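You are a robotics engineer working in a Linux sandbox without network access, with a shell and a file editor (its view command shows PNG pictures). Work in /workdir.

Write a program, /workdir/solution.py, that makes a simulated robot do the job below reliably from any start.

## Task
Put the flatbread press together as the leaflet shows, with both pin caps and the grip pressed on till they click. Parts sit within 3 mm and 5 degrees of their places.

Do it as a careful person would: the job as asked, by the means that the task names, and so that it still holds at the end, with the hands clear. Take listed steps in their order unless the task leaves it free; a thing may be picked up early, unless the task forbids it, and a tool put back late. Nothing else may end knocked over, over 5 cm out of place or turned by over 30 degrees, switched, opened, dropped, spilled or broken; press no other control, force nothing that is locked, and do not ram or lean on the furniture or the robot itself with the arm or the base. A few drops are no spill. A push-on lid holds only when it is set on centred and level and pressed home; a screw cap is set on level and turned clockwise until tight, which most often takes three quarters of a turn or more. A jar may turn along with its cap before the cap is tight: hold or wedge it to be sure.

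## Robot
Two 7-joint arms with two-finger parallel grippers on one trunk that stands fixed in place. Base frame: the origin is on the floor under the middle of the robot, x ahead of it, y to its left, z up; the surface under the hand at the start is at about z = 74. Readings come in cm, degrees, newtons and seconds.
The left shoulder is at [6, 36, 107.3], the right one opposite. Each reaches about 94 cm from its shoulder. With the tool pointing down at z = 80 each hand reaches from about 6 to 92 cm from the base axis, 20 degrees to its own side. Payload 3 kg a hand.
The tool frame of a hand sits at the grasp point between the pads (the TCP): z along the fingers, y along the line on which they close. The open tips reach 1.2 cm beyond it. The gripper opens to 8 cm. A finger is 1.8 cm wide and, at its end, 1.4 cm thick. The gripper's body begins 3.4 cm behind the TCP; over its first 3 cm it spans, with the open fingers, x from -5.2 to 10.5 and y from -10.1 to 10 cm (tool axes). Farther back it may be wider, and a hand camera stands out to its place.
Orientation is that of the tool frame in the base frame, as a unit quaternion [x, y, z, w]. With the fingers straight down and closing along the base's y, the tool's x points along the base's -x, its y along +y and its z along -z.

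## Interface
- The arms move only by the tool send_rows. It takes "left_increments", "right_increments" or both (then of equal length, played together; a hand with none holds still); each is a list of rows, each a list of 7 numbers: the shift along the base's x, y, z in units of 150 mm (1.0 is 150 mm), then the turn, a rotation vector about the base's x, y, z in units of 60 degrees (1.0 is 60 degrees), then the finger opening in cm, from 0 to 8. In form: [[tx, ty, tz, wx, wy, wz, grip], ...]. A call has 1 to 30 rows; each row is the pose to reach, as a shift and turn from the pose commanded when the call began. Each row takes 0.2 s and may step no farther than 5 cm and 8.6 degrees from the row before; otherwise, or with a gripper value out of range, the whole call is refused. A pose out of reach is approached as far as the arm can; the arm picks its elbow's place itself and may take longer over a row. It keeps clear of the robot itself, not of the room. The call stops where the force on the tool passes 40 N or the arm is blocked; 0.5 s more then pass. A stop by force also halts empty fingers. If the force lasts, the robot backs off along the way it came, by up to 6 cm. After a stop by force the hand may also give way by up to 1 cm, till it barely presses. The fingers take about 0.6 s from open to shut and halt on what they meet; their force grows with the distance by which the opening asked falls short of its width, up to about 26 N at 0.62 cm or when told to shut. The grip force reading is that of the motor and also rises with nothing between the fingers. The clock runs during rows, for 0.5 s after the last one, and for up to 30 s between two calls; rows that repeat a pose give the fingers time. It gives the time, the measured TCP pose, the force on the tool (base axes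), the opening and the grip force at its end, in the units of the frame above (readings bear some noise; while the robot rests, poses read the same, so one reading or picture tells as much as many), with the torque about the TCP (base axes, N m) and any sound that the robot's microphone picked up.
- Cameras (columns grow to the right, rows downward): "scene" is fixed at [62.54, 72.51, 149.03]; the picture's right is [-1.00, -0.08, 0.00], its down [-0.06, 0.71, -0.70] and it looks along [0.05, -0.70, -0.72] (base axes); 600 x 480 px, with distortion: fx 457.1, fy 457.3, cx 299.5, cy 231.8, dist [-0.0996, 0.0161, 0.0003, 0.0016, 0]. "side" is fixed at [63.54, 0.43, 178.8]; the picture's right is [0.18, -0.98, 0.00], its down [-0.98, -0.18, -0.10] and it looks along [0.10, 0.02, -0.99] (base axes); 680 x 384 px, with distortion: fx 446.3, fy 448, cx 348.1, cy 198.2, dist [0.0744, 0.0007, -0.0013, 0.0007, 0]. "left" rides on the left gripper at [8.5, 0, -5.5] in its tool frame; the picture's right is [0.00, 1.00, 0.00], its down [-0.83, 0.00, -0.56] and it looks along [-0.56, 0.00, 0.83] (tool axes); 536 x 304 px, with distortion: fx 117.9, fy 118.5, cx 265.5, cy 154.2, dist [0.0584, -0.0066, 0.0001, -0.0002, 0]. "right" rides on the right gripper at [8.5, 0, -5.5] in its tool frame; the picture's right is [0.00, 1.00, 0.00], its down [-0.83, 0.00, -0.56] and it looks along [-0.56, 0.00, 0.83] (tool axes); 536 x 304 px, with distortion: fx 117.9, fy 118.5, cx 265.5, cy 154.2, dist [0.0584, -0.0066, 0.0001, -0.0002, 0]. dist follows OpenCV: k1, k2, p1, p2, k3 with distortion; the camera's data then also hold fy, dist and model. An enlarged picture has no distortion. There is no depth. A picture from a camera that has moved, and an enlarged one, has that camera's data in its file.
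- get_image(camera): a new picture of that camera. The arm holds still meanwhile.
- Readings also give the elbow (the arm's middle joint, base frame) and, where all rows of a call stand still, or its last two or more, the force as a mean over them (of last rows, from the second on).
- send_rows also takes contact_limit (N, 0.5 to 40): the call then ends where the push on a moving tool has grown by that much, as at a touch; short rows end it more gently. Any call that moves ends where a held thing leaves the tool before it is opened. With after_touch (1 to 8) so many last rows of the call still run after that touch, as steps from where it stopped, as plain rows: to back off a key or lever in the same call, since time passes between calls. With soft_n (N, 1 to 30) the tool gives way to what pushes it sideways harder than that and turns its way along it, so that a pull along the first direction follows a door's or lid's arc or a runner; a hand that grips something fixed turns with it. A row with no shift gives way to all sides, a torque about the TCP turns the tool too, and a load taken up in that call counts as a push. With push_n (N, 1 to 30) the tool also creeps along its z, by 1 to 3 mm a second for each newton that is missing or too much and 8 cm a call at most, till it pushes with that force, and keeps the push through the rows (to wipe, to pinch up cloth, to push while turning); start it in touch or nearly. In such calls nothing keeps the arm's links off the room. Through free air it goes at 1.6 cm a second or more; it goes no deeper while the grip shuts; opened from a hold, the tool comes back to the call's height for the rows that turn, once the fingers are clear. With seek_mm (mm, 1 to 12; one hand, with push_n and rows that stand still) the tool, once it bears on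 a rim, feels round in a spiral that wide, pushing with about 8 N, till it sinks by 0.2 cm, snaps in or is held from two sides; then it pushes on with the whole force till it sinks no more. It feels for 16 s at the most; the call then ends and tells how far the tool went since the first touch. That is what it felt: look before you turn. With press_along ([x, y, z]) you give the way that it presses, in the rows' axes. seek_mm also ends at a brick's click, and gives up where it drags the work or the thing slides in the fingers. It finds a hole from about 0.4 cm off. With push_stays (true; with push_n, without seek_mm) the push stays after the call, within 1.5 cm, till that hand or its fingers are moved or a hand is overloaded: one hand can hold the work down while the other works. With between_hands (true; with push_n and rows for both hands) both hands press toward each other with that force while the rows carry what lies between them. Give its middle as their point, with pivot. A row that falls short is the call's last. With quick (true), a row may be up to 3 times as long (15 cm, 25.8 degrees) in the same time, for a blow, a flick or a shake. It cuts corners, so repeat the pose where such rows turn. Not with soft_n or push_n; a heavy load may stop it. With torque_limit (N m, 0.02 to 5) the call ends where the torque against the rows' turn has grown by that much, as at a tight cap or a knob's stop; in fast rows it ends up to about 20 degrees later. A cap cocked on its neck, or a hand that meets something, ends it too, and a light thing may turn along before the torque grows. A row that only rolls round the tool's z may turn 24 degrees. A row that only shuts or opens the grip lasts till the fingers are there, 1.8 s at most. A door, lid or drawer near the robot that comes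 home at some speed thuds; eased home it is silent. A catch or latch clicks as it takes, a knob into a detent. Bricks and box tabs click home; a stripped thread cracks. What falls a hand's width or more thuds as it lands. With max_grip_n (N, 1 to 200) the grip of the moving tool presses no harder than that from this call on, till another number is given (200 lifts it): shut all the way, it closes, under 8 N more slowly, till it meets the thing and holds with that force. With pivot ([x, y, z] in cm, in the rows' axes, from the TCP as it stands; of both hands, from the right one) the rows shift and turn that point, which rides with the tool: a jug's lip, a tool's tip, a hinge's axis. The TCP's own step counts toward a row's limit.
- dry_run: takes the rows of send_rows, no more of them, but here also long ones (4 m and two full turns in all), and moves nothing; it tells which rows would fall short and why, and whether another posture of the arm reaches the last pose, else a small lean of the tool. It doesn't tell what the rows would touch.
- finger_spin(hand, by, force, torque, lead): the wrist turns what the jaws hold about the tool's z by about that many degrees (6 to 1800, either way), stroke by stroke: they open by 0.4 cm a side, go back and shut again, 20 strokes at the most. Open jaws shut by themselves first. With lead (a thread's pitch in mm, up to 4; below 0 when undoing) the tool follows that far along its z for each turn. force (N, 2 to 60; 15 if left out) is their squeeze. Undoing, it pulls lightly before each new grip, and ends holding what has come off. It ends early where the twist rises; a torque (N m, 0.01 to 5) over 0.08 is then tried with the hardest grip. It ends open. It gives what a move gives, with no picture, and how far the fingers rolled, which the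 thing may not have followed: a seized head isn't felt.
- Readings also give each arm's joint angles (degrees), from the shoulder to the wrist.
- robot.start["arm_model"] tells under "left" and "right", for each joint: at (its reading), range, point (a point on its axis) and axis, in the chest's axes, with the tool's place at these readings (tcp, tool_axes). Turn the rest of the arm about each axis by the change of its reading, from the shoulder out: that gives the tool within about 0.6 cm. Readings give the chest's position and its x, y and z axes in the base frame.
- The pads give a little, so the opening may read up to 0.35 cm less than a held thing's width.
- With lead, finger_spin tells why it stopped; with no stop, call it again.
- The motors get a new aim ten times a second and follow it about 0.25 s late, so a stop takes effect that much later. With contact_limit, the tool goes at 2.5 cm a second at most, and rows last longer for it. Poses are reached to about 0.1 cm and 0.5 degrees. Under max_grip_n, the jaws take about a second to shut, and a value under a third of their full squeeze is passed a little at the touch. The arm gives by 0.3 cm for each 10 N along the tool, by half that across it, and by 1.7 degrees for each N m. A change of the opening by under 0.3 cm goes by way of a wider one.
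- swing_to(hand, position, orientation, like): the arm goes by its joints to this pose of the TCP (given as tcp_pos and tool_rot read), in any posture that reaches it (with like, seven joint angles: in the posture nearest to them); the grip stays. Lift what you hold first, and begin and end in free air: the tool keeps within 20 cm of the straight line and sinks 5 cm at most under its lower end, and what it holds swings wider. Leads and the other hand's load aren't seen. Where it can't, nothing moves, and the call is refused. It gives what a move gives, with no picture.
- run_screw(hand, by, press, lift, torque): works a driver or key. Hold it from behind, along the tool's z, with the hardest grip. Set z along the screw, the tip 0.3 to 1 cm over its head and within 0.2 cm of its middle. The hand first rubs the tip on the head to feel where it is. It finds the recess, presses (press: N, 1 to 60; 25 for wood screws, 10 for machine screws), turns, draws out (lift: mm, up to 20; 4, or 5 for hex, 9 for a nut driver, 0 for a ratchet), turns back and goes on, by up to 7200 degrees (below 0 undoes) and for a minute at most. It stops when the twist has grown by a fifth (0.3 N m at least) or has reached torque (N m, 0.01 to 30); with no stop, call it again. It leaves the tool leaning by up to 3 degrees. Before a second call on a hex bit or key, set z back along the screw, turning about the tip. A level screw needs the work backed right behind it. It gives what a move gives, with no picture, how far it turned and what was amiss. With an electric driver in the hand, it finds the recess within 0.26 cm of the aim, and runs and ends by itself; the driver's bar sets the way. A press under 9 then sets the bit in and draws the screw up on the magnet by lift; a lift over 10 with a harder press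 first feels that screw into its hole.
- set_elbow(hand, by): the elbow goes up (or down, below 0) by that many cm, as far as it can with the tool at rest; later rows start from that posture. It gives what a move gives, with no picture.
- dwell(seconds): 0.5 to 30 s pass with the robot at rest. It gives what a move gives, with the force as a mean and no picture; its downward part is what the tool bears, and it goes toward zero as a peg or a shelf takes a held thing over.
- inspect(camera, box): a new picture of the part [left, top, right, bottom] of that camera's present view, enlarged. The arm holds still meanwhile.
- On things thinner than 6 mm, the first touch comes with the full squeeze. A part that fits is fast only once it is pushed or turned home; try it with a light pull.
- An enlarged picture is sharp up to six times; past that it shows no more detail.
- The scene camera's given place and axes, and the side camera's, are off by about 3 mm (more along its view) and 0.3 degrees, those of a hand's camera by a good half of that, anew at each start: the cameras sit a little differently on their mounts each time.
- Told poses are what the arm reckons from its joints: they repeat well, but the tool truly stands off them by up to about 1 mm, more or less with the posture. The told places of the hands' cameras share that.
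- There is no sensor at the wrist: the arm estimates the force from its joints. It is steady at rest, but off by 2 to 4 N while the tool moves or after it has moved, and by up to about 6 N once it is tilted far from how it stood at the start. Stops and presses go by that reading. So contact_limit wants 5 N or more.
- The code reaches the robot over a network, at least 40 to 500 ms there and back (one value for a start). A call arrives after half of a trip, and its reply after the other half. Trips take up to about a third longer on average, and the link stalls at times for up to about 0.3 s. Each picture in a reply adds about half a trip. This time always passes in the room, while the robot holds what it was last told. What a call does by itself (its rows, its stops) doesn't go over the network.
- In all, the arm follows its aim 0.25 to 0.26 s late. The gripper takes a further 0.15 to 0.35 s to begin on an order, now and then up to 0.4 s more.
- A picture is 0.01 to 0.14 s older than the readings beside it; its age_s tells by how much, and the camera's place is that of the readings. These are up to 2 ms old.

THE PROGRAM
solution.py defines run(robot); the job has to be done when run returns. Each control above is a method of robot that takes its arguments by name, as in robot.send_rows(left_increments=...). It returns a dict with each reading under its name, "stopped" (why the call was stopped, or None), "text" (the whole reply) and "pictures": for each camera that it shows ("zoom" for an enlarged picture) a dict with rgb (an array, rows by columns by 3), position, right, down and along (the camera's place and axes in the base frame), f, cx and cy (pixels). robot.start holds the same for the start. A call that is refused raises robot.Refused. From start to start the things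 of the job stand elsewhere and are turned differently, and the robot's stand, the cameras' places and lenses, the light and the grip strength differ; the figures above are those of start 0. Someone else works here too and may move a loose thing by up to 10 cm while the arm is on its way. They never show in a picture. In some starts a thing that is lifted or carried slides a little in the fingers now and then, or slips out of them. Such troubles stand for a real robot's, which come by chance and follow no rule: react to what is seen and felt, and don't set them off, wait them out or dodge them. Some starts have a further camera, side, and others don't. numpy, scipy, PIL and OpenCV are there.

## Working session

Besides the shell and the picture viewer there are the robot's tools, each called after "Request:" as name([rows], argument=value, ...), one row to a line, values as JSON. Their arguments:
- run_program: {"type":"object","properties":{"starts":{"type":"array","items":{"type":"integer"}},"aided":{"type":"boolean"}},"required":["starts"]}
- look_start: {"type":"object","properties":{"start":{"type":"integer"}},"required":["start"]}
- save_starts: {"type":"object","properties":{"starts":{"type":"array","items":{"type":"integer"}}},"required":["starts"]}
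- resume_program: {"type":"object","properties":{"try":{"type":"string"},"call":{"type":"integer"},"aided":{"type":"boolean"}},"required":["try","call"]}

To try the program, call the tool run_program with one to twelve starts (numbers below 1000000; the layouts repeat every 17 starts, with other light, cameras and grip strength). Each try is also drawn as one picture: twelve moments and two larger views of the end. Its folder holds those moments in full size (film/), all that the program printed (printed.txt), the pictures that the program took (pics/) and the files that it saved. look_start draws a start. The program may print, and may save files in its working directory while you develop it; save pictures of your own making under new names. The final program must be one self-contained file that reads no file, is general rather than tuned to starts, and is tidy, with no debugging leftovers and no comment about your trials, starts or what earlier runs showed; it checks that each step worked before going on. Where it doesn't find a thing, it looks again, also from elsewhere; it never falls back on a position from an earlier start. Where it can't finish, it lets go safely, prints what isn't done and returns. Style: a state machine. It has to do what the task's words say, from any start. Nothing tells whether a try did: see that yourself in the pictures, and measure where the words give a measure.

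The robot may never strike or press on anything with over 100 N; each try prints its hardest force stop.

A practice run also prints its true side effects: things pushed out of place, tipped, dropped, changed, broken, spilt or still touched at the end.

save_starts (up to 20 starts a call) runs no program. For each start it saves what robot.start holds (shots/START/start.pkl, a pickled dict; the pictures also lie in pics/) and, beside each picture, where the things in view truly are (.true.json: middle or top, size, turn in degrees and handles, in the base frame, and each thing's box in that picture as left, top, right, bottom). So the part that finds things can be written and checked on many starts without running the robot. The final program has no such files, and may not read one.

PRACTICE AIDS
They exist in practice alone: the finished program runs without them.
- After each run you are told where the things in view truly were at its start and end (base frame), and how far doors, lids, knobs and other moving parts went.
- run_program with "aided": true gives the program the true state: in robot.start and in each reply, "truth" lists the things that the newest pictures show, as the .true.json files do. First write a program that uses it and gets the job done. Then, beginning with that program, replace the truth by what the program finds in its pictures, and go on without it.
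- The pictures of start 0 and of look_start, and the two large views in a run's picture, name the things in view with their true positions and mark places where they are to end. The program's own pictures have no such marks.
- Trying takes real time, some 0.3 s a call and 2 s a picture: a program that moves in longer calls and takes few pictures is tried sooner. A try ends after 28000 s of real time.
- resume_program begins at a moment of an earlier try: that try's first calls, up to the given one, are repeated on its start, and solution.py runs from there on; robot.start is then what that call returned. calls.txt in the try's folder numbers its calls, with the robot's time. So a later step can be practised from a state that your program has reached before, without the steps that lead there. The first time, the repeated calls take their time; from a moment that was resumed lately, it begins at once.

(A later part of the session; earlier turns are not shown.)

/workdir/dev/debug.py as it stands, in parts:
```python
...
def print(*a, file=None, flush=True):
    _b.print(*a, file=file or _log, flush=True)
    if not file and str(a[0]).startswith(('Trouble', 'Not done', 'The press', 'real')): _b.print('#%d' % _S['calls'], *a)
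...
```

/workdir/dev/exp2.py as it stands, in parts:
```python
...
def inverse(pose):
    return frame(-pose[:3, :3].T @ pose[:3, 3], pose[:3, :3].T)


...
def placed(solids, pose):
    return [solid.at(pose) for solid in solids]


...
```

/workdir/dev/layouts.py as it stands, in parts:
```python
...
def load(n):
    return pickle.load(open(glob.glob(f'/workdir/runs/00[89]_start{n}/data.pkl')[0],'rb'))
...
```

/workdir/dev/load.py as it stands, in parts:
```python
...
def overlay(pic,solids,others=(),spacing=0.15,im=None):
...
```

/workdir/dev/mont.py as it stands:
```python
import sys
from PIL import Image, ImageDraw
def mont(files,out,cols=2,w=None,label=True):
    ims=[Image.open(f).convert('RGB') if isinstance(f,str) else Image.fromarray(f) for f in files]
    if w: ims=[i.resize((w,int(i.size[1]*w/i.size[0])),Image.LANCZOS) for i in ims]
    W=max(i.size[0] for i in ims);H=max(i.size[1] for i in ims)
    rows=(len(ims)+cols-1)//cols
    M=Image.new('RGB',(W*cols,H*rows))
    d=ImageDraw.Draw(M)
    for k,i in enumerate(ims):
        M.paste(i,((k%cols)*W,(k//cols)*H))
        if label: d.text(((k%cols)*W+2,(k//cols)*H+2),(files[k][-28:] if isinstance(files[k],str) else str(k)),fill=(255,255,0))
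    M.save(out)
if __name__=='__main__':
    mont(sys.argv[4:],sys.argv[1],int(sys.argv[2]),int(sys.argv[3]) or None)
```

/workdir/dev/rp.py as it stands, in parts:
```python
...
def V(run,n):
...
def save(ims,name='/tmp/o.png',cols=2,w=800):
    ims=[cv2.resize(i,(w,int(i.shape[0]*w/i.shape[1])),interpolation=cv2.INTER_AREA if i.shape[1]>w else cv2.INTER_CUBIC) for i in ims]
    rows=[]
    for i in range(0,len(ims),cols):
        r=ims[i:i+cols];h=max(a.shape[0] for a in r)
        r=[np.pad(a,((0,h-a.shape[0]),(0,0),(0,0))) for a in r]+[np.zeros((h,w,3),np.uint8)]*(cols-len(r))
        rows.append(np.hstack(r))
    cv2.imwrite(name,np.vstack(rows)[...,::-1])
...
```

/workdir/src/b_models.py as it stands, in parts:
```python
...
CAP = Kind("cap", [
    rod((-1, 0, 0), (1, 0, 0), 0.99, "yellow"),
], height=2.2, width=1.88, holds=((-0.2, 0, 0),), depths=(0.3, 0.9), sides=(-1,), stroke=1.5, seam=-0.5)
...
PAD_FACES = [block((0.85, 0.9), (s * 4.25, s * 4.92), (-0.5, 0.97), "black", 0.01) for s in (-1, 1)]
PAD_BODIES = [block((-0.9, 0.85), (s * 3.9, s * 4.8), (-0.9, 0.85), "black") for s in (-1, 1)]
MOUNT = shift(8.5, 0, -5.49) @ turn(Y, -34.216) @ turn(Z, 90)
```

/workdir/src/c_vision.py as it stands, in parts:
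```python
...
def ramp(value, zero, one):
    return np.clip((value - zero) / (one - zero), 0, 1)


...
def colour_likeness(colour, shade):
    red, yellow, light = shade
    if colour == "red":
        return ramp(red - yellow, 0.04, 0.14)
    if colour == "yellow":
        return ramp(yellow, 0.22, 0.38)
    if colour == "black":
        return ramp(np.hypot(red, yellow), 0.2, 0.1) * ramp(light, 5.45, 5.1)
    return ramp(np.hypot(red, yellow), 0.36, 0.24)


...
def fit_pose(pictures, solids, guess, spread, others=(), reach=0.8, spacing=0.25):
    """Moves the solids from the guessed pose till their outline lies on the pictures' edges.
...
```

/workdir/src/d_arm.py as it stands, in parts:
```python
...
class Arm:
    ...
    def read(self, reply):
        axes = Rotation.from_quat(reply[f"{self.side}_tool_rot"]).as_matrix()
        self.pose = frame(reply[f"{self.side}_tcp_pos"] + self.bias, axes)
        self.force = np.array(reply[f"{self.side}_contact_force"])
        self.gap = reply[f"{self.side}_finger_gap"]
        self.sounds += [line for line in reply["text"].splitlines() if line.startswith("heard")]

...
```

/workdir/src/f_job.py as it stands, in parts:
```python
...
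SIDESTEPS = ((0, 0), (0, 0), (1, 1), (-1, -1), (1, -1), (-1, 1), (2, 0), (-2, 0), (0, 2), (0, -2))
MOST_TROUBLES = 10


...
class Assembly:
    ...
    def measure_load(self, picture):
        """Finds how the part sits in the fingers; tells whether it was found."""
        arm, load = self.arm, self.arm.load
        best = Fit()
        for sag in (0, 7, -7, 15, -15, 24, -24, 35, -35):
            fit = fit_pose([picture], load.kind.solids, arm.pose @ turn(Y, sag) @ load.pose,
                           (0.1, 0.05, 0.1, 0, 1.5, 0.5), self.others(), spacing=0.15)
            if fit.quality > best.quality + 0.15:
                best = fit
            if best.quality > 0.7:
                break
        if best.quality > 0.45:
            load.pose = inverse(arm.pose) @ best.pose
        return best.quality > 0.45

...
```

```bash
cd /workdir && cat dev/debug.py dev/build.py dev/rp.py dev/show.py dev/stats.py dev/t_plan.py dev/layouts.py dev/truthpose.py dev/refit.py; cat /tmp/few.py; nproc
```

```text
# ================= development instrumentation (not in the final file)
import pickle as _pk, time as _tm, sys as _sys
np.set_printoptions(precision=2, suppress=True, linewidth=200)
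_S = dict(n=0, truth=[], t=0.0, calls=0)
exec(_TRUTH_SRC)
import builtins as _b
_log = open('log.txt', 'w')
def print(*a, file=None, flush=True):
    _b.print(*a, file=file or _log, flush=True)
    if not file and str(a[0]).startswith(('Trouble', 'Not done', 'The press', 'real')): _b.print('#%d' % _S['calls'], *a)
def _err(kind, pose):
    best = None
    for t in _S['truth']:
        k, T = true_pose(t)
        if k and k.name == kind.name:
            off = {PIN: 3.25, LEVER: 9.95, GRIP: -0.15}.get(k, 0)
            c = apply(pose, (1.75, 0, 2) if k is PLATE else (0, 0, 3.85) if k is BASE else (9.65, 0, 13.3) if k is LEAFLET else (off, 0, {BOARD: 1.45, REST: 1.05}.get(k, 0)))
            e = c - t['centre']
            if best is None or np.linalg.norm(e) < np.linalg.norm(best[0]): best = (e, t)
    return ' ERR %s (%s,%s)' % (best[0], best[1]['yaw'], best[1]['tilt']) if best else ''
def _ps(T): return '%s h%.1f p%.1f' % (T[:3, 3], heading(T), math.degrees(math.asin(np.clip(T[2, 0], -1, 1))))
class _Robot:
    def __init__(s, r): s._r = r; s.Refused = r.Refused; s.start = r.start
    def __getattr__(s, name):
        def call(**kw):
            r = getattr(s._r, name)(**kw); _S['calls'] += 1
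            _S['t'] = r.get('t', _S['t'])
            if name == 'inspect':
                _S['truth'] = r.get('truth') or []; _S['data'] = r['pictures']['zoom']
            if name == 'send_rows':
                side = [k for k in kw if 'incr' in k][0].split('_')[0]
                x = [l[:110] for l in r['text'].split('\n') if not l.startswith(('left_', 'right_', 'chest', 't:', 'left joints', 'right joints', 'stops so'))]
                x = ['TOUCH' if 'as was asked' in l else l for l in x]
                if x or 'contact_limit' in kw or _S.get('state') == 'press':
                    print('      #%d' % _S['calls'], side[0], r[side + '_tcp_pos'], 'F', r[side + '_contact_force'], 'gap', r[side + '_finger_gap'], r[side + '_gripper_force'], x or '')
                elif kw[side + '_increments'][-1][-1] == 0 and _S.get('state') == 'pick':
                    print('      #%d' % _S['calls'], side[0], r[side + '_tcp_pos'], 'gap', r[side + '_finger_gap'], r[side + '_gripper_force'])
            return r
        return call
_look = Arm.look
def _look2(self, points, screens=()):
    a = self.pose; p = _look(self, points, screens); _S['n'] += 1; p.n = _S['n']
    print('   look v%d' % p.n, *difference(a, self.pose), file=_flog, flush=True)
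    d = dict(_S['data']); cv2.imwrite('v%03d.png' % p.n, d.pop('rgb')[..., ::-1])
    job = _S['job']
    world = [(t.kind.name, t.pose, t is job.part) for t in (job.base, *job.fitted, *job.loose) if t]
    _pk.dump(dict(data=d, pose=p.pose, tool=self.pose, gap=self.gap, gains=self.gains, truth=_S['truth'], side=self.side, state=_S.get('state'), world=world,
                  part=job.part and (job.part.kind.name, job.part.pose), load=self.load and (self.load.kind.name, self.load.pose), other=(job.other_arm(self).pose, job.other_arm(self).gap)), open('v%03d.pkl' % p.n, 'wb'))
    return p
Arm.look = _look2
_follow = Arm.follow
_flog = open('follow.txt', 'w')
def _follow2(self, poses, **o):
    a = self.aim
    try: return _follow(self, poses, **o)
    finally:
        print('#%d' % _S['calls'], _S.get('state'), self.side[0], len(poses), 'by', *difference(a, poses[-1]), 'err', *difference(poses[-1], self.pose), 'F', self.force, file=_flog, flush=True)
Arm.follow = _follow2
_fit_pose = fit_pose
def fit_pose(*a, **k):
    f = _fit_pose(*a, **k); _S.setdefault('fits', []).append(f); return f
_fit_lying = fit_lying
def fit_lying(*a, **k):
    f = _fit_lying(*a, **k); _S['fits'][-2:] = [f]; return f
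_seek = seek
def seek(pictures, kind, others, known):
    f = _seek(pictures, kind, others, known)
    print('    seek', 'v%d' % pictures[-1].n, kind.name, 'q%.2f' % f.quality, f.pose is not None and _ps(f.pose) + _err(kind, f.pose)); return f
def _wrap(name, show):
    old = getattr(Assembly, name)
    def new(self, *a):
        _S['fits'] = []
        try: return old(self, *a)
        finally:
            b = max(_S['fits'], key=lambda f: f.quality)
            print('   ', name[8:], 'v%d' % _S['n'], 'q%.2f/%.0f' % (b.quality, b.seen), show(self, *a))
    setattr(Assembly, name, new)
def _show_part(s, pics):
    k, T = s.part.kind, s.part.pose
    return k.name + ' ' + _ps(T) + _err(k, T) + (' mouth %.2f/%.2f' % (mouth_evidence(pics, k, T), mouth_evidence(pics, k, T @ turn(Z, 180))) if k.seam else '')
_wrap('measure_part', _show_part)
_wrap('measure_load', lambda s, p: 'off ' + _ps(s.plan.grasp @ s.arm.load.pose) + _err(s.part.kind, s.arm.pose @ s.arm.load.pose))
_wrap('measure_press', lambda s, *p: _ps(s.base.pose) + _err(BASE, s.base.pose))
_wrap('measure_hinged', lambda s, p, k: k.name + ' ' + _ps(inverse(s.base.pose) @ s.fitted_part(k).pose) + _err(k, s.fitted_part(k).pose))
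_OBJ = {k.name: k for k in (BASE, BOARD, REST, LEAFLET, PLATE, LEVER, PIN, CAP, GRIP)}
_OBJ.update({c.__name__: c for c in (Thing, Arm, Way, Plan, Picture, Solid, Fit)})
class _P(_pk.Pickler):
    def persistent_id(s, o): return next((k for k, v in _OBJ.items() if v is o), None)
class _U(_pk.Unpickler):
    def persistent_load(s, k): return _OBJ[k]
def _state(name):
    old = getattr(Assembly, name)
    def new(self):
        _S['state'] = name; _S['job'] = self
        extra = ''
        if name == 'pick': l, sp, _ = self.arm._lean_and_spin(self.plan.tool); extra = '%s cost %.1f lean %s spin %.0f' % (self.arm.side, self.plan.cost, l[:2].round(), sp)
        print('[%.0fs #%d] %s' % (_S['t'], _S['calls'], name), extra)
        _P(open('st%d_%s.pkl' % (_S['calls'], name), 'wb')).dump((self.__dict__, _S['n']))
        return old(self)
    setattr(Assembly, name, new)
for _n in 'survey approach pick carry lay_down brace line_up seat slide_on press release check true_up recover give_up'.split(): _state(_n)
def run(robot):
    t0 = _tm.time(); c0 = _tm.process_time()
    _OBJ['robot'] = _Robot(robot)
    if 'RESUME' in globals():
        job = Assembly.__new__(Assembly); job.__dict__, _S['n'] = _U(open(RESUME, 'rb')).load()
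        n, name = RESUME.split('/st')[-1][:-4].split('_', 1); _S['calls'] = int(n); _S['job'] = job
        if 'experiment' in globals(): return experiment(job)
        job.run(getattr(job, name))
    else:
        job = Assembly(_OBJ['robot']); job.run(job.survey)
    print('real %.0fs cpu %.0fs pictures %d' % (_tm.time() - t0, _tm.process_time() - c0, _S['n']))
import glob,sys
parts=[open(f).read().rstrip('\n') for f in sorted(glob.glob('/workdir/src/*.py'))]
s='\n\n\n'.join(parts)+'\n'
if 'final' not in sys.argv:
    s+='_TRUTH_SRC=%r\n'%open('/workdir/dev/truthpose.py').read()+open('/workdir/dev/debug.py').read()
    for f in sys.argv[1:]: s+=('RESUME=%r\n'%('/workdir/'+f) if f.endswith('.pkl') else open(f).read())
open('/workdir/solution.py','w').write(s);compile(s,'solution.py','exec');print(len(s.split('\n')),'lines')
# replay helper: V(run,n) -> Picture with .d (saved state)
exec(open('/workdir/dev/load.py').read());exec(open('/workdir/dev/truthpose.py').read())
import time
KINDS={k.name:k for k in (BASE,BOARD,REST,LEAFLET,PLATE,LEVER,PIN,CAP,GRIP)}
def V(run,n):
    f=glob.glob(f'/workdir/runs/{run}*')[0]+'/v%03d'%n
    d=pickle.load(open(f+'.pkl','rb'));data=dict(d['data'],rgb=cv2.imread(f+'.png')[...,::-1])
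    p=Picture(data,d['pose'],d['gains'],placed(hand_solids(round(d['gap'],1))[:5],d['tool']));p.d=d;p.n=n
    p.world=[Thing(KINDS[k],T) for k,T,isp in d['world'] if not isp]
    p.part=d['part'] and Thing(KINDS[d['part'][0]],d['part'][1])
    p.load=d['load'] and Thing(KINDS[d['load'][0]],d['tool']@d['load'][1])
    p.true=[true_pose(t) for t in d['truth']]
    return p
def raw(p): return np.clip(p.rgb,0,255).astype(np.uint8).copy()
def save(ims,name='/tmp/o.png',cols=2,w=800):
    ims=[cv2.resize(i,(w,int(i.shape[0]*w/i.shape[1])),interpolation=cv2.INTER_AREA if i.shape[1]>w else cv2.INTER_CUBIC) for i in ims]
    rows=[]
    for i in range(0,len(ims),cols):
        r=ims[i:i+cols];h=max(a.shape[0] for a in r)
        r=[np.pad(a,((0,h-a.shape[0]),(0,0),(0,0))) for a in r]+[np.zeros((h,w,3),np.uint8)]*(cols-len(r))
        rows.append(np.hstack(r))
    cv2.imwrite(name,np.vstack(rows)[...,::-1])
def ps(T): return '%s h%.1f p%.1f'%(T[:3,3].round(2),heading(T),math.degrees(math.asin(np.clip(T[2,0],-1,1))))
# python3 dev/show.py RUN n n n ...  : pictures with the believed world overlaid (append r for raw)
exec(open('/workdir/dev/rp.py').read())
ims=[]
for a in sys.argv[2:]:
    if '=' in a: continue
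    p=V(sys.argv[1],int(a.rstrip('r')));im=raw(p)
    if not a.endswith('r'):
        ts=p.world+[t for t in [p.load or p.part] if t]
        for t in ts: overlay(p,solids_of([t]),solids_of([u for u in ts if u is not t]),spacing=.3,im=im)
    cv2.putText(im,'%s %s'%(a,p.d['state']),(4,14),0,.5,(255,255,0),1);ims.append(im)
o=dict(x.split('=') for x in sys.argv if '=' in x)
save(ims,cols=int(o.get('c',2 if len(ims)<5 else 3)),w=int(o.get('w',560 if len(ims)<5 else 440)))
import sys,re,glob,collections,numpy as np
np.set_printoptions(precision=2,suppress=True)
D=collections.defaultdict(list)
for r in sys.argv[1:]:
  for f in glob.glob(f'/workdir/runs/{r}*/log.txt'):
    kind=state=''
    for l in open(f):
        if l[0]=='[': state=l.split()[2]
        m=re.match(r'\s+(part|load|press|hinged) v\d+ q([\d.]+)/(\d+) (\w*).*ERR \[(.*?)\]',l)
        if m:
            if m[1]=='part': kind=m[4]
            D[m[1],state,kind].append([float(m[2]),int(m[3])]+[float(x) for x in m[5].split()])
for k,v in sorted(D.items()):
    v=np.array(v);print(*k,len(v),'q',np.percentile(v[:,0],[0,50]),'n',np.percentile(v[:,1],[0,50]).round(),'med',np.median(v[:,2:],0),'max',np.abs(v[:,2:]).max(0))
exec(open('/workdir/dev/load.py').read());exec(open('/workdir/dev/truthpose.py').read())
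import time
LAY=pickle.load(open('/workdir/dev/layouts.pkl','rb'))
def fake(side):
    a=Arm.__new__(Arm);a.side=side;a.sign=1 if side=='left' else -1;a.shoulder=np.array([6,36*a.sign,107.3]);a.gap=1.9;return a
arms=[fake('left'),fake('right')]
def desc(a,T):
    l,s,t=a._lean_and_spin(T);return '(%d,%d|%d)'%(*l[:2],s)
for n in map(int,sys.argv[1:]):
    things=[Thing(*true_pose(t)) for t in LAY[n]];base=[t for t in things if t.kind is BASE][0];done=[]
    for st in STEPS:
        t0=time.time()
        part=max((t for t in things if t.kind is st.kind and t not in done),key=lambda t:t.pose[0,3]);home=base.pose@st.home;out=''
        obs=solids_of(t for t in things if t is not part)
        p=plan_taking(arms,part,obs,lambda g:fitting_ways(st.kind,g,home))
        if not p:
            spots=free_spots(st.kind,home,obs,np.array([60,0,74]) if st.kind.stroke else part.pose[:3,3])
            p=plan_taking(arms,part,obs,lambda g:laying_ways(st.kind,g,spots))
            if p:
                part.pose=easiest(p.arm,laying_ways(st.kind,p.grasp,spots),st.kind.width,obs).poses[0]@inverse(p.grasp)
                out='RELAY %s %s %s '%(p.arm.side[0],desc(p.arm,p.tool),part.pose[:2,3])
                p=plan_taking(arms,part,obs,lambda g:fitting_ways(st.kind,g,home))
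        if p:
            w=easiest(p.arm,fitting_ways(st.kind,p.grasp,home),st.kind.width,obs)
            out+='%s %.1f %s %s rest%.1f'%(p.arm.side[0],p.cost,desc(p.arm,p.tool),desc(p.arm,w.poses[1]),apart(w.poses[1]@inverse(p.grasp),home)[0])
            if st.kind is CAP:
                b=easiest(arms[1],bracing_ways(done[-1].pose),0.,obs+arms[0].solids(w.poses[1])+arms[0].solids(raised(w.poses[0],4)))
                out+=' brace %.1f %s'%(b.cost,desc(arms[1],b.poses[1]) if b.poses else None)
        else: out+='NONE'
        print(n,st.name,out,'%.0fs'%(time.time()-t0))
        part.pose=home;done.append(part)
import pickle,glob
def load(n):
    return pickle.load(open(glob.glob(f'/workdir/runs/00[89]_start{n}/data.pkl')[0],'rb'))
def things(d):
    out={}
    for k,v in d.items():
        for t in (v.get('truth') or []) if isinstance(v,dict) else []:
            out[(t['name'],round(t['centre'][0]/3),round(t['centre'][1]/3))]=t
    res=[]
    for t in out.values():
        if not any(u['name']==t['name'] and abs(u['centre'][0]-t['centre'][0])+abs(u['centre'][1]-t['centre'][1])<2 for u in res): res.append(t)
    return res
if __name__=='__main__':
    allt={}
    for n in range(17,34):
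        d=load(n);T=things(d);allt[n%17]=T
        print(n%17,[(t['name'],t['centre'],t['size'],t['yaw']) for t in T if 'leaf' in t['name'] or 'rest' in t['name']],[ (t['name'],t['centre']) for t in T if not any(k in t['name'] for k in('press','pin','rest','grip','board'))])
    pickle.dump(allt,open('/workdir/dev/layouts.pkl','wb'))
    print(T[0])
def true_pose(t):
    c=np.array(t['centre']);n=t['name'];h=t['yaw']+90
    R=turn(Z,h)
    if n=='press base': return BASE,shift(c[0],c[1],74)@R
    if n=='press plate': return PLATE,shift(c[0],c[1],74)@R@shift(-1.75)
    if n=='press lever': return LEVER,shift(*c)@R@shift(-9.95)
    if n=='parts board': return BOARD,shift(c[0],c[1],74)@R
    if n=='cap rest': return REST,shift(c[0],c[1],74)@R
    if n=='press leaflet': return LEAFLET,shift(c[0],c[1],74)@R@shift(-9.65)
    if n=='hinge pin': return PIN,shift(*c)@turn(Z,h+95.5)@shift(-3.25)
    if n=='pin cap': return CAP,shift(*c)@turn(Z,t['yaw']+180)
    if n=='lever grip': return GRIP,shift(*c)@turn(Z,h+180)
    return None,None
# python3 dev/refit.py RUN n m : refit the part in work in these views
exec(open('/workdir/dev/rp.py').read())
P=[V(sys.argv[1],int(n)) for n in sys.argv[2:]];p=P[-1];k=p.part.kind;oth=solids_of(p.world)
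f=fit_lying(P,k,p.part.pose,oth);print(k.name,ps(f.pose),f[1:],[coloured_share(q,k,f.pose,oth) for q in P])
save([overlay(q,placed(k.solids,f.pose),oth) for q in P],w=560)
MOST_TROUBLES = 4
2
```

```bash
cd /workdir && python3 - <<'E'
import re
s=open('src/f_job.py').read()
s=s.replace("        for sag in (0, 7, -7, 15, -15, 24, -24, 35, -35):\n","        for sag in SAGS[:1] if load.kind is CAP else SAGS:\n")
s=s.replace("MOST_TROUBLES = 10\n","SAGS = (0, 7, -7, 15, -15, 24, -24, 35, -35)\nMOST_TROUBLES = 10\n")
open('src/f_job.py','w').write(s)
s=open('src/c_vision.py').read()
s=s.replace("return ramp(yellow, 0.22, 0.38)","return ramp(yellow, 0.16, 0.36)")
open('src/c_vision.py','w').write(s)
E
(timeout 500 python3 dev/t_plan.py 1 5 6 9 > /tmp/p1.txt &  timeout 500 python3 dev/t_plan.py 3 11 16 2 > /tmp/p2.txt; wait); cat /tmp/p1.txt /tmp/p2.txt
```

```text
1 plate l 0.2 (0,0|71) (0,0|-180) rest0.0 0s
1 plate's pin r 4.2 (10,0|111) (10,-19|91) rest0.7 1s
1 plate's pin cap l 1.7 (-6,-10|-71) (-10,-7|-90) rest0.0 brace 3.3 (17,-20|62) 0s
1 lever r 1.1 (0,0|21) (0,0|0) rest0.0 0s
1 lever's pin r 1.1 (0,0|111) (0,0|90) rest0.7 0s
1 lever's pin cap l 1.2 (1,-3|-71) (0,0|-89) rest0.0 brace 0.8 (25,0|90) 0s
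1 grip RELAY r (3,-9|201) [62. -7.] l 2.1 (3,-20|-180) (-7,-20|-178) rest0.0 1s
5 plate RELAY l (0,0|-48) [64.5 28. ] l 0.2 (0,0|-180) (0,0|-180) rest0.0 1s
5 plate's pin r 2.2 (9,0|95) (10,-15|91) rest0.7 0s
5 plate's pin cap l 2.1 (0,-15|-89) (0,-15|-90) rest0.0 brace 1.4 (25,-9|92) 0s
5 lever r 0.9 (0,0|5) (0,0|0) rest0.0 0s
5 lever's pin r 1.0 (0,0|95) (0,0|90) rest0.7 1s
5 lever's pin cap l 1.2 (0,-7|-89) (0,0|-90) rest0.0 brace 0.7 (25,0|90) 0s
5 grip r 4.8 (2,-29|184) (18,-30|174) rest0.0 0s
6 plate l 0.2 (0,0|-186) (0,0|-180) rest0.0 0s
6 plate's pin l 6.2 (-20,-14|-95) (-20,-11|-92) rest1.5 1s
6 plate's pin cap l 1.6 (0,-7|-82) (0,-4|-89) rest0.0 brace 4.5 (27,-23|211) 0s
6 lever l 1.2 (0,0|-3) (0,0|0) rest0.0 0s
6 lever's pin r 1.1 (0,0|87) (0,0|90) rest0.7 1s
6 lever's pin cap l 1.2 (0,-7|-83) (0,0|-90) rest0.0 brace 0.8 (25,0|90) 0s
6 grip RELAY r (0,0|177) [67.   0.5] l 2.3 (7,-10|-180) (-11,-10|-178) rest0.0 1s
9 plate l 0.3 (0,0|-83) (0,0|-180) rest0.0 0s
9 plate's pin r 1.7 (0,0|75) (0,-15|90) rest0.7 0s
9 plate's pin cap l 2.2 (-10,-6|-96) (-10,-15|-91) rest0.0 brace 1.4 (25,-9|92) 0s
9 lever r 0.9 (0,0|-14) (0,0|0) rest0.0 0s
9 lever's pin r 1.0 (0,0|75) (0,0|90) rest0.7 1s
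9 lever's pin cap l 1.4 (-1,-11|-96) (0,0|-89) rest0.0 brace 0.7 (25,0|90) 0s
9 grip r 2.9 (-5,-19|165) (19,-20|176) rest0.0 0s
3 plate l 0.2 (0,0|13) (0,0|-180) rest0.0 0s
3 plate's pin l 4.0 (-12,-14|-99) (-10,-15|-91) rest0.7 1s
3 plate's pin cap l 1.7 (0,-11|-94) (0,-4|-89) rest0.0 brace 4.5 (27,-23|211) 0s
3 lever l 1.1 (0,0|-8) (0,0|0) rest0.0 0s
3 lever's pin r 1.1 (0,0|81) (0,0|90) rest0.7 0s
3 lever's pin cap l 1.3 (0,-7|-94) (0,0|-90) rest0.0 brace 0.8 (25,0|90) 0s
3 grip RELAY r (0,0|-8) [72.   0.5] l 1.4 (0,-10|0) (-11,-10|1) rest0.0 1s
11 plate l 0.3 (0,0|-135) (0,0|-180) rest0.0 0s
11 plate's pin r 1.7 (0,0|86) (0,-15|90) rest0.7 0s
11 plate's pin cap l 2.2 (-9,-8|-87) (-10,-15|-91) rest0.0 brace 1.1 (25,-9|92) 0s
11 lever r 0.9 (0,0|-3) (0,0|0) rest0.0 0s
11 lever's pin r 1.0 (0,0|86) (0,0|90) rest0.7 0s
11 lever's pin cap l 1.3 (0,-7|-87) (0,0|-89) rest0.0 brace 0.7 (25,0|90) 0s
11 grip r 2.8 (-1,-19|175) (19,-20|176) rest0.0 0s
16 plate l 0.3 (0,0|-183) (0,0|-180) rest0.0 0s
16 plate's pin r 1.7 (0,0|78) (0,-15|90) rest0.7 0s
16 plate's pin cap l 2.3 (-8,-13|-84) (-10,-15|-91) rest0.0 brace 1.5 (25,-9|92) 0s
16 lever r 0.9 (0,0|-12) (0,0|0) rest0.0 0s
16 lever's pin r 1.0 (0,0|78) (0,0|90) rest0.7 1s
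16 lever's pin cap l 1.3 (0,-7|-82) (0,0|-89) rest0.0 brace 0.7 (25,0|90) 0s
16 grip r 2.9 (-4,-19|168) (19,-20|176) rest0.0 0s
2 plate l 0.2 (0,0|54) (0,0|-180) rest0.0 0s
2 plate's pin r 4.1 (19,-2|83) (20,-19|93) rest0.7 1s
2 plate's pin cap l 1.8 (0,-7|-94) (0,-7|-90) rest0.0 brace 3.2 (17,-20|62) 0s
2 lever r 1.1 (0,0|-7) (0,0|0) rest0.0 0s
2 lever's pin r 1.0 (0,0|83) (0,0|90) rest0.7 1s
2 lever's pin cap l 1.3 (0,-7|-94) (0,0|-89) rest0.0 brace 0.8 (25,0|90) 0s
2 grip RELAY r (0,0|173) [67.  -4.5] l 3.2 (7,-10|-180) (-19,-10|-178) rest0.0 1s
```

```bash
cd /workdir && echo "MOST_TROUBLES = 5" > /tmp/few.py && python3 dev/build.py /tmp/few.py
```

```text
1516 lines
```

Request:
run_program(starts=[35,36,37,38,39,40,42,45], aided=true)

```text
start 35: the program ran to its end; ended at 508 s after 246 calls; force stops 1, the hardest at 40 N; side effects: none; picture: runs/020_start35/film.png
truly, at the start (base frame, cm): press plate middle [65.0, 30.5, 76.0], turned 161.0 degrees; press lever middle [74.1, -13.5, 77.0], turned -68.0 degrees; hinge pin middle [76.8, -25.4, 77.0], turned -74.0 degrees; hinge pin middle [69.8, -28.2, 77.0], turned -74.0 degrees; pin cap middle [84.3, 31.6, 76.6], turned 109.0 degrees; pin cap middle [82.0, 38.2, 76.6], turned 109.0 degrees; lever grip middle [84.6, -20.1, 77.0], turned -68.0 degrees; parts board middle [76.7, -20.5, 75.5], turned -68.0 degrees; cap rest middle [83.1, 34.9, 75.1], turned -71.0 degrees; press base middle [72.0, 8.5, 77.8], turned -90.0 degrees
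truly, at the end (base frame, cm): press plate middle [73.8, 8.5, 78.0], turned -90.0 degrees; press lever middle [71.5, 8.5, 80.6], turned -90.0 degrees; hinge pin middle [82.4, 8.3, 77.5], turned -180.0 degrees; hinge pin middle [61.6, 8.3, 80.5], turned -1.0 degrees; pin cap middle [61.6, 12.1, 80.5], turned 0.0 degrees; pin cap middle [82.4, 12.1, 77.5], turned -180.0 degrees; lever grip middle [82.0, 8.5, 80.6], turned -90.0 degrees; cap rest middle [83.2, 34.9, 75.1], turned -70.0 degrees; parts board middle [76.7, -20.5, 75.5], turned -68.0 degrees; press base middle [72.0, 8.5, 77.8], turned -90.0 degrees
#246 The press is put together.
#246 real 418s cpu 53s pictures 68

start 36: the program ran to its end; ended at 491 s after 306 calls; force stops 0; side effects: none; picture: runs/020_start36/film.png
truly, at the start (base frame, cm): press plate middle [65.5, 36.6, 76.0], turned 145.0 degrees; press lever middle [74.4, -13.6, 77.0], turned -97.0 degrees; hinge pin middle [71.0, -25.3, 77.0], turned -102.0 degrees; hinge pin middle [63.5, -24.4, 77.0], turned -102.0 degrees; pin cap middle [84.8, 30.0, 76.6], turned 86.0 degrees; pin cap middle [85.3, 36.9, 76.6], turned 86.0 degrees; lever grip middle [80.4, -24.4, 77.0], turned -97.0 degrees; press base middle [72.0, 8.5, 77.8], turned -90.0 degrees; cap rest middle [85.0, 33.4, 75.1], turned -94.0 degrees; parts board middle [73.3, -21.0, 75.5], turned -97.0 degrees
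truly, at the end (base frame, cm): press plate middle [73.8, 8.5, 78.0], turned -90.0 degrees; press lever middle [71.5, 8.5, 80.6], turned -90.0 degrees; hinge pin middle [82.4, 8.4, 77.5], turned -180.0 degrees; hinge pin middle [61.6, 8.3, 80.5], turned -39.0 degrees; pin cap middle [82.4, 12.2, 77.5], turned 180.0 degrees; pin cap middle [61.6, 12.1, 80.6], turned 0.0 degrees; lever grip middle [82.0, 8.6, 80.6], turned -90.0 degrees; parts board middle [73.3, -21.0, 75.5], turned -97.0 degrees; cap rest middle [84.9, 33.4, 75.1], turned -94.0 degrees; press base middle [72.0, 8.5, 77.8], turned -90.0 degrees
#24 Trouble: the fingers closed to 0.0 cm, which is not the plate.
#170 Trouble: no cap lies where a hand can take it.
#231 Trouble: the grip does not look the same twice.
#262 Trouble: the hand met something on its way down to the grip.
#306 The press is put together.
#306 real 450s cpu 74s pictures 86

start 37: the program ran to its end; ended at 596 s after 254 calls; force stops 0; side effects: none; picture: runs/020_start37/film.png
truly, at the start (base frame, cm): press plate middle [68.0, 37.7, 76.0], turned 103.0 degrees; press lever middle [71.6, -7.0, 77.0], turned -98.0 degrees; hinge pin middle [67.9, -18.6, 77.0], turned -104.0 degrees; hinge pin middle [60.5, -17.6, 77.0], turned -104.0 degrees; pin cap middle [85.5, 31.9, 76.6], turned 86.0 degrees; pin cap middle [86.0, 38.8, 76.6], turned 86.0 degrees; lever grip middle [77.4, -18.0, 77.0], turned -98.0 degrees; parts board middle [70.3, -14.4, 75.5], turned -98.0 degrees; press base middle [72.0, 13.5, 77.8], turned -90.0 degrees; cap rest middle [85.7, 35.4, 75.1], turned -94.0 degrees
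truly, at the end (base frame, cm): press plate middle [73.7, 13.5, 78.0], turned -90.0 degrees; press lever middle [71.5, 13.5, 80.6], turned -90.0 degrees; hinge pin middle [61.6, 13.4, 80.5], turned -2.0 degrees; hinge pin middle [82.4, 13.3, 77.5], turned -180.0 degrees; pin cap middle [82.4, 17.1, 77.5], turned 180.0 degrees; pin cap middle [61.6, 17.2, 80.5], turned 0.0 degrees; lever grip middle [77.4, -18.0, 77.0], turned -98.0 degrees; cap rest middle [85.7, 35.4, 75.1], turned -96.0 degrees; parts board middle [70.3, -14.4, 75.5], turned -98.0 degrees; press base middle [72.0, 13.5, 77.8], turned -90.0 degrees
#193 Trouble: the cap is not where it was last seen.
#211 Trouble: the cap is not where it was last seen.
#224 Trouble: no cap lies where a hand can take it.
#237 Trouble: no cap lies where a hand can take it.
#250 Trouble: no cap lies where a hand can take it.
#250 Not done: lever's pin cap, grip
#254 real 597s cpu 202s pictures 78

start 38: the program ran to its end; ended at 180 s after 181 calls; force stops 0; side effects: none; picture: runs/020_start38/film.png
truly, at the start (base frame, cm): press plate middle [69.1, 34.8, 76.0], turned -86.0 degrees; press lever middle [74.2, -7.4, 77.0], turned -93.0 degrees; hinge pin middle [71.6, -19.3, 77.0], turned -99.0 degrees; hinge pin middle [64.1, -18.9, 77.0], turned -99.0 degrees; pin cap middle [84.7, 25.5, 76.6], turned 89.0 degrees; pin cap middle [84.8, 32.5, 76.6], turned 89.0 degrees; lever grip middle [81.0, -17.8, 77.0], turned -93.0 degrees; parts board middle [73.6, -14.9, 75.5], turned -93.0 degrees; cap rest middle [84.8, 29.0, 75.1], turned -91.0 degrees; press base middle [72.0, 8.5, 77.8], turned -90.0 degrees
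truly, at the end (base frame, cm): press plate middle [69.1, 34.8, 76.0], turned -86.0 degrees; press lever middle [74.2, -7.4, 77.0], turned -93.0 degrees; hinge pin middle [71.6, -19.3, 77.0], turned -99.0 degrees; hinge pin middle [64.1, -18.9, 77.0], turned -99.0 degrees; pin cap middle [84.7, 25.5, 76.6], turned 89.0 degrees; pin cap middle [84.8, 32.5, 76.6], turned 89.0 degrees; lever grip middle [81.0, -17.8, 77.0], turned -93.0 degrees; cap rest middle [84.8, 29.0, 75.1], turned -91.0 degrees; parts board middle [73.6, -14.9, 75.5], turned -93.0 degrees; press base middle [72.0, 8.5, 77.8], turned -90.0 degrees
#37 Trouble: the right arm was stopped on its way.
#72 Trouble: the right arm was stopped on its way.
#107 Trouble: the right arm was stopped on its way.
#142 Trouble: the right arm was stopped on its way.
#177 Trouble: the right arm was stopped on its way.
#177 Not done: plate, plate's pin, plate's pin cap, lever, lever's pin, lever's pin cap, grip
#181 real 125s cpu 3s pictures 106

start 39: the program ran to its end; ended at 424 s after 242 calls; force stops 0; side effects: none; picture: runs/020_start39/film.png
truly, at the start (base frame, cm): press plate middle [67.6, 27.2, 76.0], turned -138.0 degrees; press lever middle [69.2, -17.2, 77.0], turned -85.0 degrees; hinge pin middle [68.3, -29.4, 77.0], turned -90.0 degrees; hinge pin middle [60.8, -30.1, 77.0], turned -90.0 degrees; pin cap middle [84.1, 23.8, 76.6], turned 91.0 degrees; pin cap middle [84.0, 30.8, 76.6], turned 91.0 degrees; lever grip middle [77.3, -26.5, 77.0], turned -85.0 degrees; parts board middle [69.6, -24.7, 75.5], turned -85.0 degrees; press base middle [72.0, 3.5, 77.8], turned -90.0 degrees; cap rest middle [84.0, 27.3, 75.1], turned -89.0 degrees
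truly, at the end (base frame, cm): press plate middle [73.8, 3.5, 78.0], turned -90.0 degrees; press lever middle [71.5, 3.5, 80.6], turned -90.0 degrees; hinge pin middle [61.6, 3.4, 80.5], turned -2.0 degrees; hinge pin middle [82.4, 3.3, 77.5], turned 180.0 degrees; pin cap middle [61.6, 7.2, 80.5], turned 0.0 degrees; pin cap middle [82.4, 7.1, 77.5], turned 180.0 degrees; lever grip middle [82.0, 3.5, 80.6], turned -90.0 degrees; parts board middle [69.6, -24.6, 75.5], turned -85.0 degrees; cap rest middle [84.0, 27.3, 75.1], turned -90.0 degrees; press base middle [72.0, 3.5, 77.8], turned -90.0 degrees
#242 The press is put together.
#242 real 374s cpu 52s pictures 66

start 40: the program ran to its end; ended at 312 s after 224 calls; force stops 0; side effects: none; picture: runs/020_start40/film.png
truly, at the start (base frame, cm): press plate middle [66.5, 38.3, 76.0], turned -96.0 degrees; press lever middle [72.5, -7.0, 77.0], turned -93.0 degrees; hinge pin middle [69.9, -18.9, 77.0], turned -98.0 degrees; hinge pin middle [62.4, -18.5, 77.0], turned -98.0 degrees; pin cap middle [84.3, 30.7, 76.6], turned 97.0 degrees; pin cap middle [83.4, 37.6, 76.6], turned 97.0 degrees; lever grip middle [79.2, -17.3, 77.0], turned -93.0 degrees; parts board middle [71.9, -14.4, 75.5], turned -93.0 degrees; press base middle [72.0, 13.5, 77.8], turned -90.0 degrees
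truly, at the end (base frame, cm): press plate middle [73.7, 13.8, 78.0], turned -89.0 degrees; press lever middle [72.4, -7.0, 77.0], turned -93.0 degrees; hinge pin middle [69.9, -18.9, 77.0], turned 177.0 degrees; hinge pin middle [62.4, -18.4, 77.0], turned 177.0 degrees; pin cap middle [84.3, 30.7, 76.6], turned 97.0 degrees; pin cap middle [83.4, 37.6, 76.6], turned 97.0 degrees; lever grip middle [79.2, -17.3, 77.0], turned -93.0 degrees; cap rest middle [83.9, 34.2, 75.1], turned -83.0 degrees; press base middle [72.0, 13.8, 77.8], turned -88.0 degrees; parts board middle [71.8, -14.4, 75.5], turned -93.0 degrees
#106 Trouble: the pin does not go into its place.
#176 Trouble: the pin does not go into its place.
#205 Trouble: the left arm was stopped on its way.
#210 Trouble: the left arm was stopped on its way.
#218 Trouble: the left arm was stopped on its way.
#218 Not done: plate's pin, plate's pin cap, lever, lever's pin, lever's pin cap, grip
#224 real 351s cpu 69s pictures 53

start 42: the program ran to its end; ended at 395 s after 164 calls; force stops 0; side effects: none; picture: runs/020_start42/film.png
truly, at the start (base frame, cm): press plate middle [66.9, 27.6, 76.0], turned 126.0 degrees; press lever middle [76.5, -14.9, 77.0], turned -109.0 degrees; hinge pin middle [70.7, -25.6, 77.0], turned -114.0 degrees; hinge pin middle [63.6, -23.2, 77.0], turned -114.0 degrees; pin cap middle [84.8, 23.5, 76.6], turned 85.0 degrees; pin cap middle [85.4, 30.5, 76.6], turned 85.0 degrees; lever grip middle [80.1, -26.7, 77.0], turned -109.0 degrees; press base middle [72.0, 3.5, 77.8], turned -90.0 degrees; parts board middle [73.8, -21.9, 75.5], turned -109.0 degrees; cap rest middle [85.1, 27.0, 75.1], turned -95.0 degrees
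truly, at the end (base frame, cm): press plate middle [73.8, 3.5, 78.0], turned -90.0 degrees; press lever middle [76.5, -14.9, 77.0], turned -109.0 degrees; hinge pin middle [70.7, -25.6, 77.0], turned 174.0 degrees; hinge pin middle [82.4, 3.3, 77.5], turned 180.0 degrees; pin cap middle [84.6, 23.4, 76.6], turned -10.0 degrees; pin cap middle [82.4, 7.1, 77.5], turned 180.0 degrees; lever grip middle [80.1, -26.7, 77.0], turned -109.0 degrees; parts board middle [73.8, -21.9, 75.5], turned -109.0 degrees; cap rest middle [85.0, 26.9, 75.1], turned -97.0 degrees; press base middle [72.0, 3.5, 77.8], turned -90.0 degrees
#101 Trouble: the cap does not sit in its place.
#107 Trouble: the cap is not where it was last seen.
#125 Trouble: the cap is not where it was last seen.
#143 Trouble: the cap is not where it was last seen.
#161 Trouble: the cap is not where it was last seen.
#161 Not done: plate's pin cap, lever, lever's pin, lever's pin cap, grip
#164 real 401s cpu 130s pictures 56

start 45: the program ran to its end; ended at 520 s after 318 calls; force stops 0; side effects: none; picture: runs/020_start45/film.png
truly, at the start (base frame, cm): press plate middle [67.2, 26.3, 76.0], turned -45.0 degrees; press lever middle [71.0, -23.0, 77.0], turned -94.0 degrees; hinge pin middle [68.2, -34.9, 77.0], turned -99.0 degrees; hinge pin middle [60.7, -34.4, 77.0], turned -99.0 degrees; pin cap middle [84.6, 20.4, 76.6], turned 93.0 degrees; pin cap middle [84.3, 27.4, 76.6], turned 93.0 degrees; lever grip middle [77.6, -33.5, 77.0], turned -94.0 degrees; parts board middle [70.3, -30.5, 75.5], turned -94.0 degrees; press base middle [72.0, -1.5, 77.8], turned -90.0 degrees; cap rest middle [84.5, 23.9, 75.1], turned -87.0 degrees
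truly, at the end (base frame, cm): press plate middle [73.7, -1.4, 78.0], turned -90.0 degrees; press lever middle [71.5, -1.4, 80.6], turned -90.0 degrees; hinge pin middle [61.6, -1.6, 80.5], turned -180.0 degrees; hinge pin middle [82.4, -1.7, 77.5], turned -180.0 degrees; pin cap middle [61.6, 2.2, 80.5], turned 180.0 degrees; pin cap middle [82.4, 2.1, 77.5], turned 180.0 degrees; lever grip middle [82.0, -1.4, 80.6], turned -90.0 degrees; parts board middle [70.3, -30.4, 75.5], turned -94.0 degrees; cap rest middle [84.4, 23.9, 75.1], turned -86.0 degrees
#257 Trouble: the grip does not go into its place.
#318 The press is put together.
#318 real 448s cpu 47s pictures 82
```

```bash
cd /workdir; head -12 runs/020_start38/log.txt; python3 dev/show.py 020_start38 1r 3r 6r 8r 2r 7r
```

```text
[3s #4] survey 
      #37 r [70.54, 2.45, 103.97] F [-0.7, -1.0, 0.4] gap 8.01 0.0 ['right hand out of reach, approached as far as the arm can: row 12 (row 12: the arm is stretched; short by 1.6 ']
Trouble: the right arm was stopped on its way.
[34s #37] recover 
[37s #40] survey 
      #72 r [70.54, 2.32, 103.94] F [-0.2, -0.8, 0.5] gap 8.01 0.0 ['right hand out of reach, approached as far as the arm can: row 12 (row 12: the arm is stretched; short by 1.8 ']
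Trouble: the right arm was stopped on its way.
[67s #72] recover 
[70s #75] survey 
      #107 r [70.59, 2.53, 103.93] F [-0.6, -1.6, 0.6] gap 8.01 0.1 ['right hand out of reach, approached as far as the arm can: row 12 (row 12: the arm is stretched; short by 1.6 ']
Trouble: the right arm was stopped on its way.
[103s #107] recover 
```

View /tmp/o.png

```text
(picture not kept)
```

```bash
cd /workdir && cat > dev/t_cal.py <<'E'
exec(open('/workdir/dev/rp.py').read())
ims=[]
for a in sys.argv[1:]:
    run,n=a.split(':')
    p=V(run,int(n));p.pose=MOUNT;p.screens=[]
    f=fit_pose([p], placed(PAD_FACES, inverse(MOUNT)), MOUNT, (0.2, 0.2, 0.3, 0, 0, 0.2),PAD_BODIES, reach=0.6, spacing=0.06)
    print(a,p.d['side'],p.size,(inverse(MOUNT)@f.pose)[:3,3].round(3),f[1:])
    ims.append(overlay(p,placed(PAD_FACES,f.pose@inverse(MOUNT)),PAD_BODIES,spacing=.15))
save(ims,cols=1,w=1100)
E
python3 dev/t_cal.py 020_start38:5 020_start38:7; cat dev/load.py
```

```text
020_start38:5 left [536 306] [ 0.125  0.191 -0.274] (np.float64(0.5634362612296688), 62, np.float64(0.05925925925925926))
020_start38:7 left [536 306] [ 0.11   0.183 -0.299] (np.float64(0.5740561119669981), 63, np.float64(0.059274951207494236))
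import glob,sys,pickle,os
sys.path.insert(0,'/workdir/dev')
from mont import mont
for _f in sorted(glob.glob('/workdir/src/*.py')):
    exec(compile(open(_f).read(),_f,'exec'))
np.set_printoptions(precision=3,suppress=True,linewidth=170)
def overlay(pic,solids,others=(),spacing=0.15,im=None):
    if im is None: im=np.clip(pic.rgb,0,255).astype(np.uint8).copy()
    c=Contour(pic,solids,others,0.1,spacing)
    if len(c.points):
        o,t=c.match(np.zeros(len(c.points)),0.03)
        for p,w in zip(c.pixels,t):
            cv2.circle(im,(int(p[0]*16),int(p[1]*16)),12,(0,255,0) if w>0.2 else (255,0,255),-1,cv2.LINE_AA,4)
    return im
```

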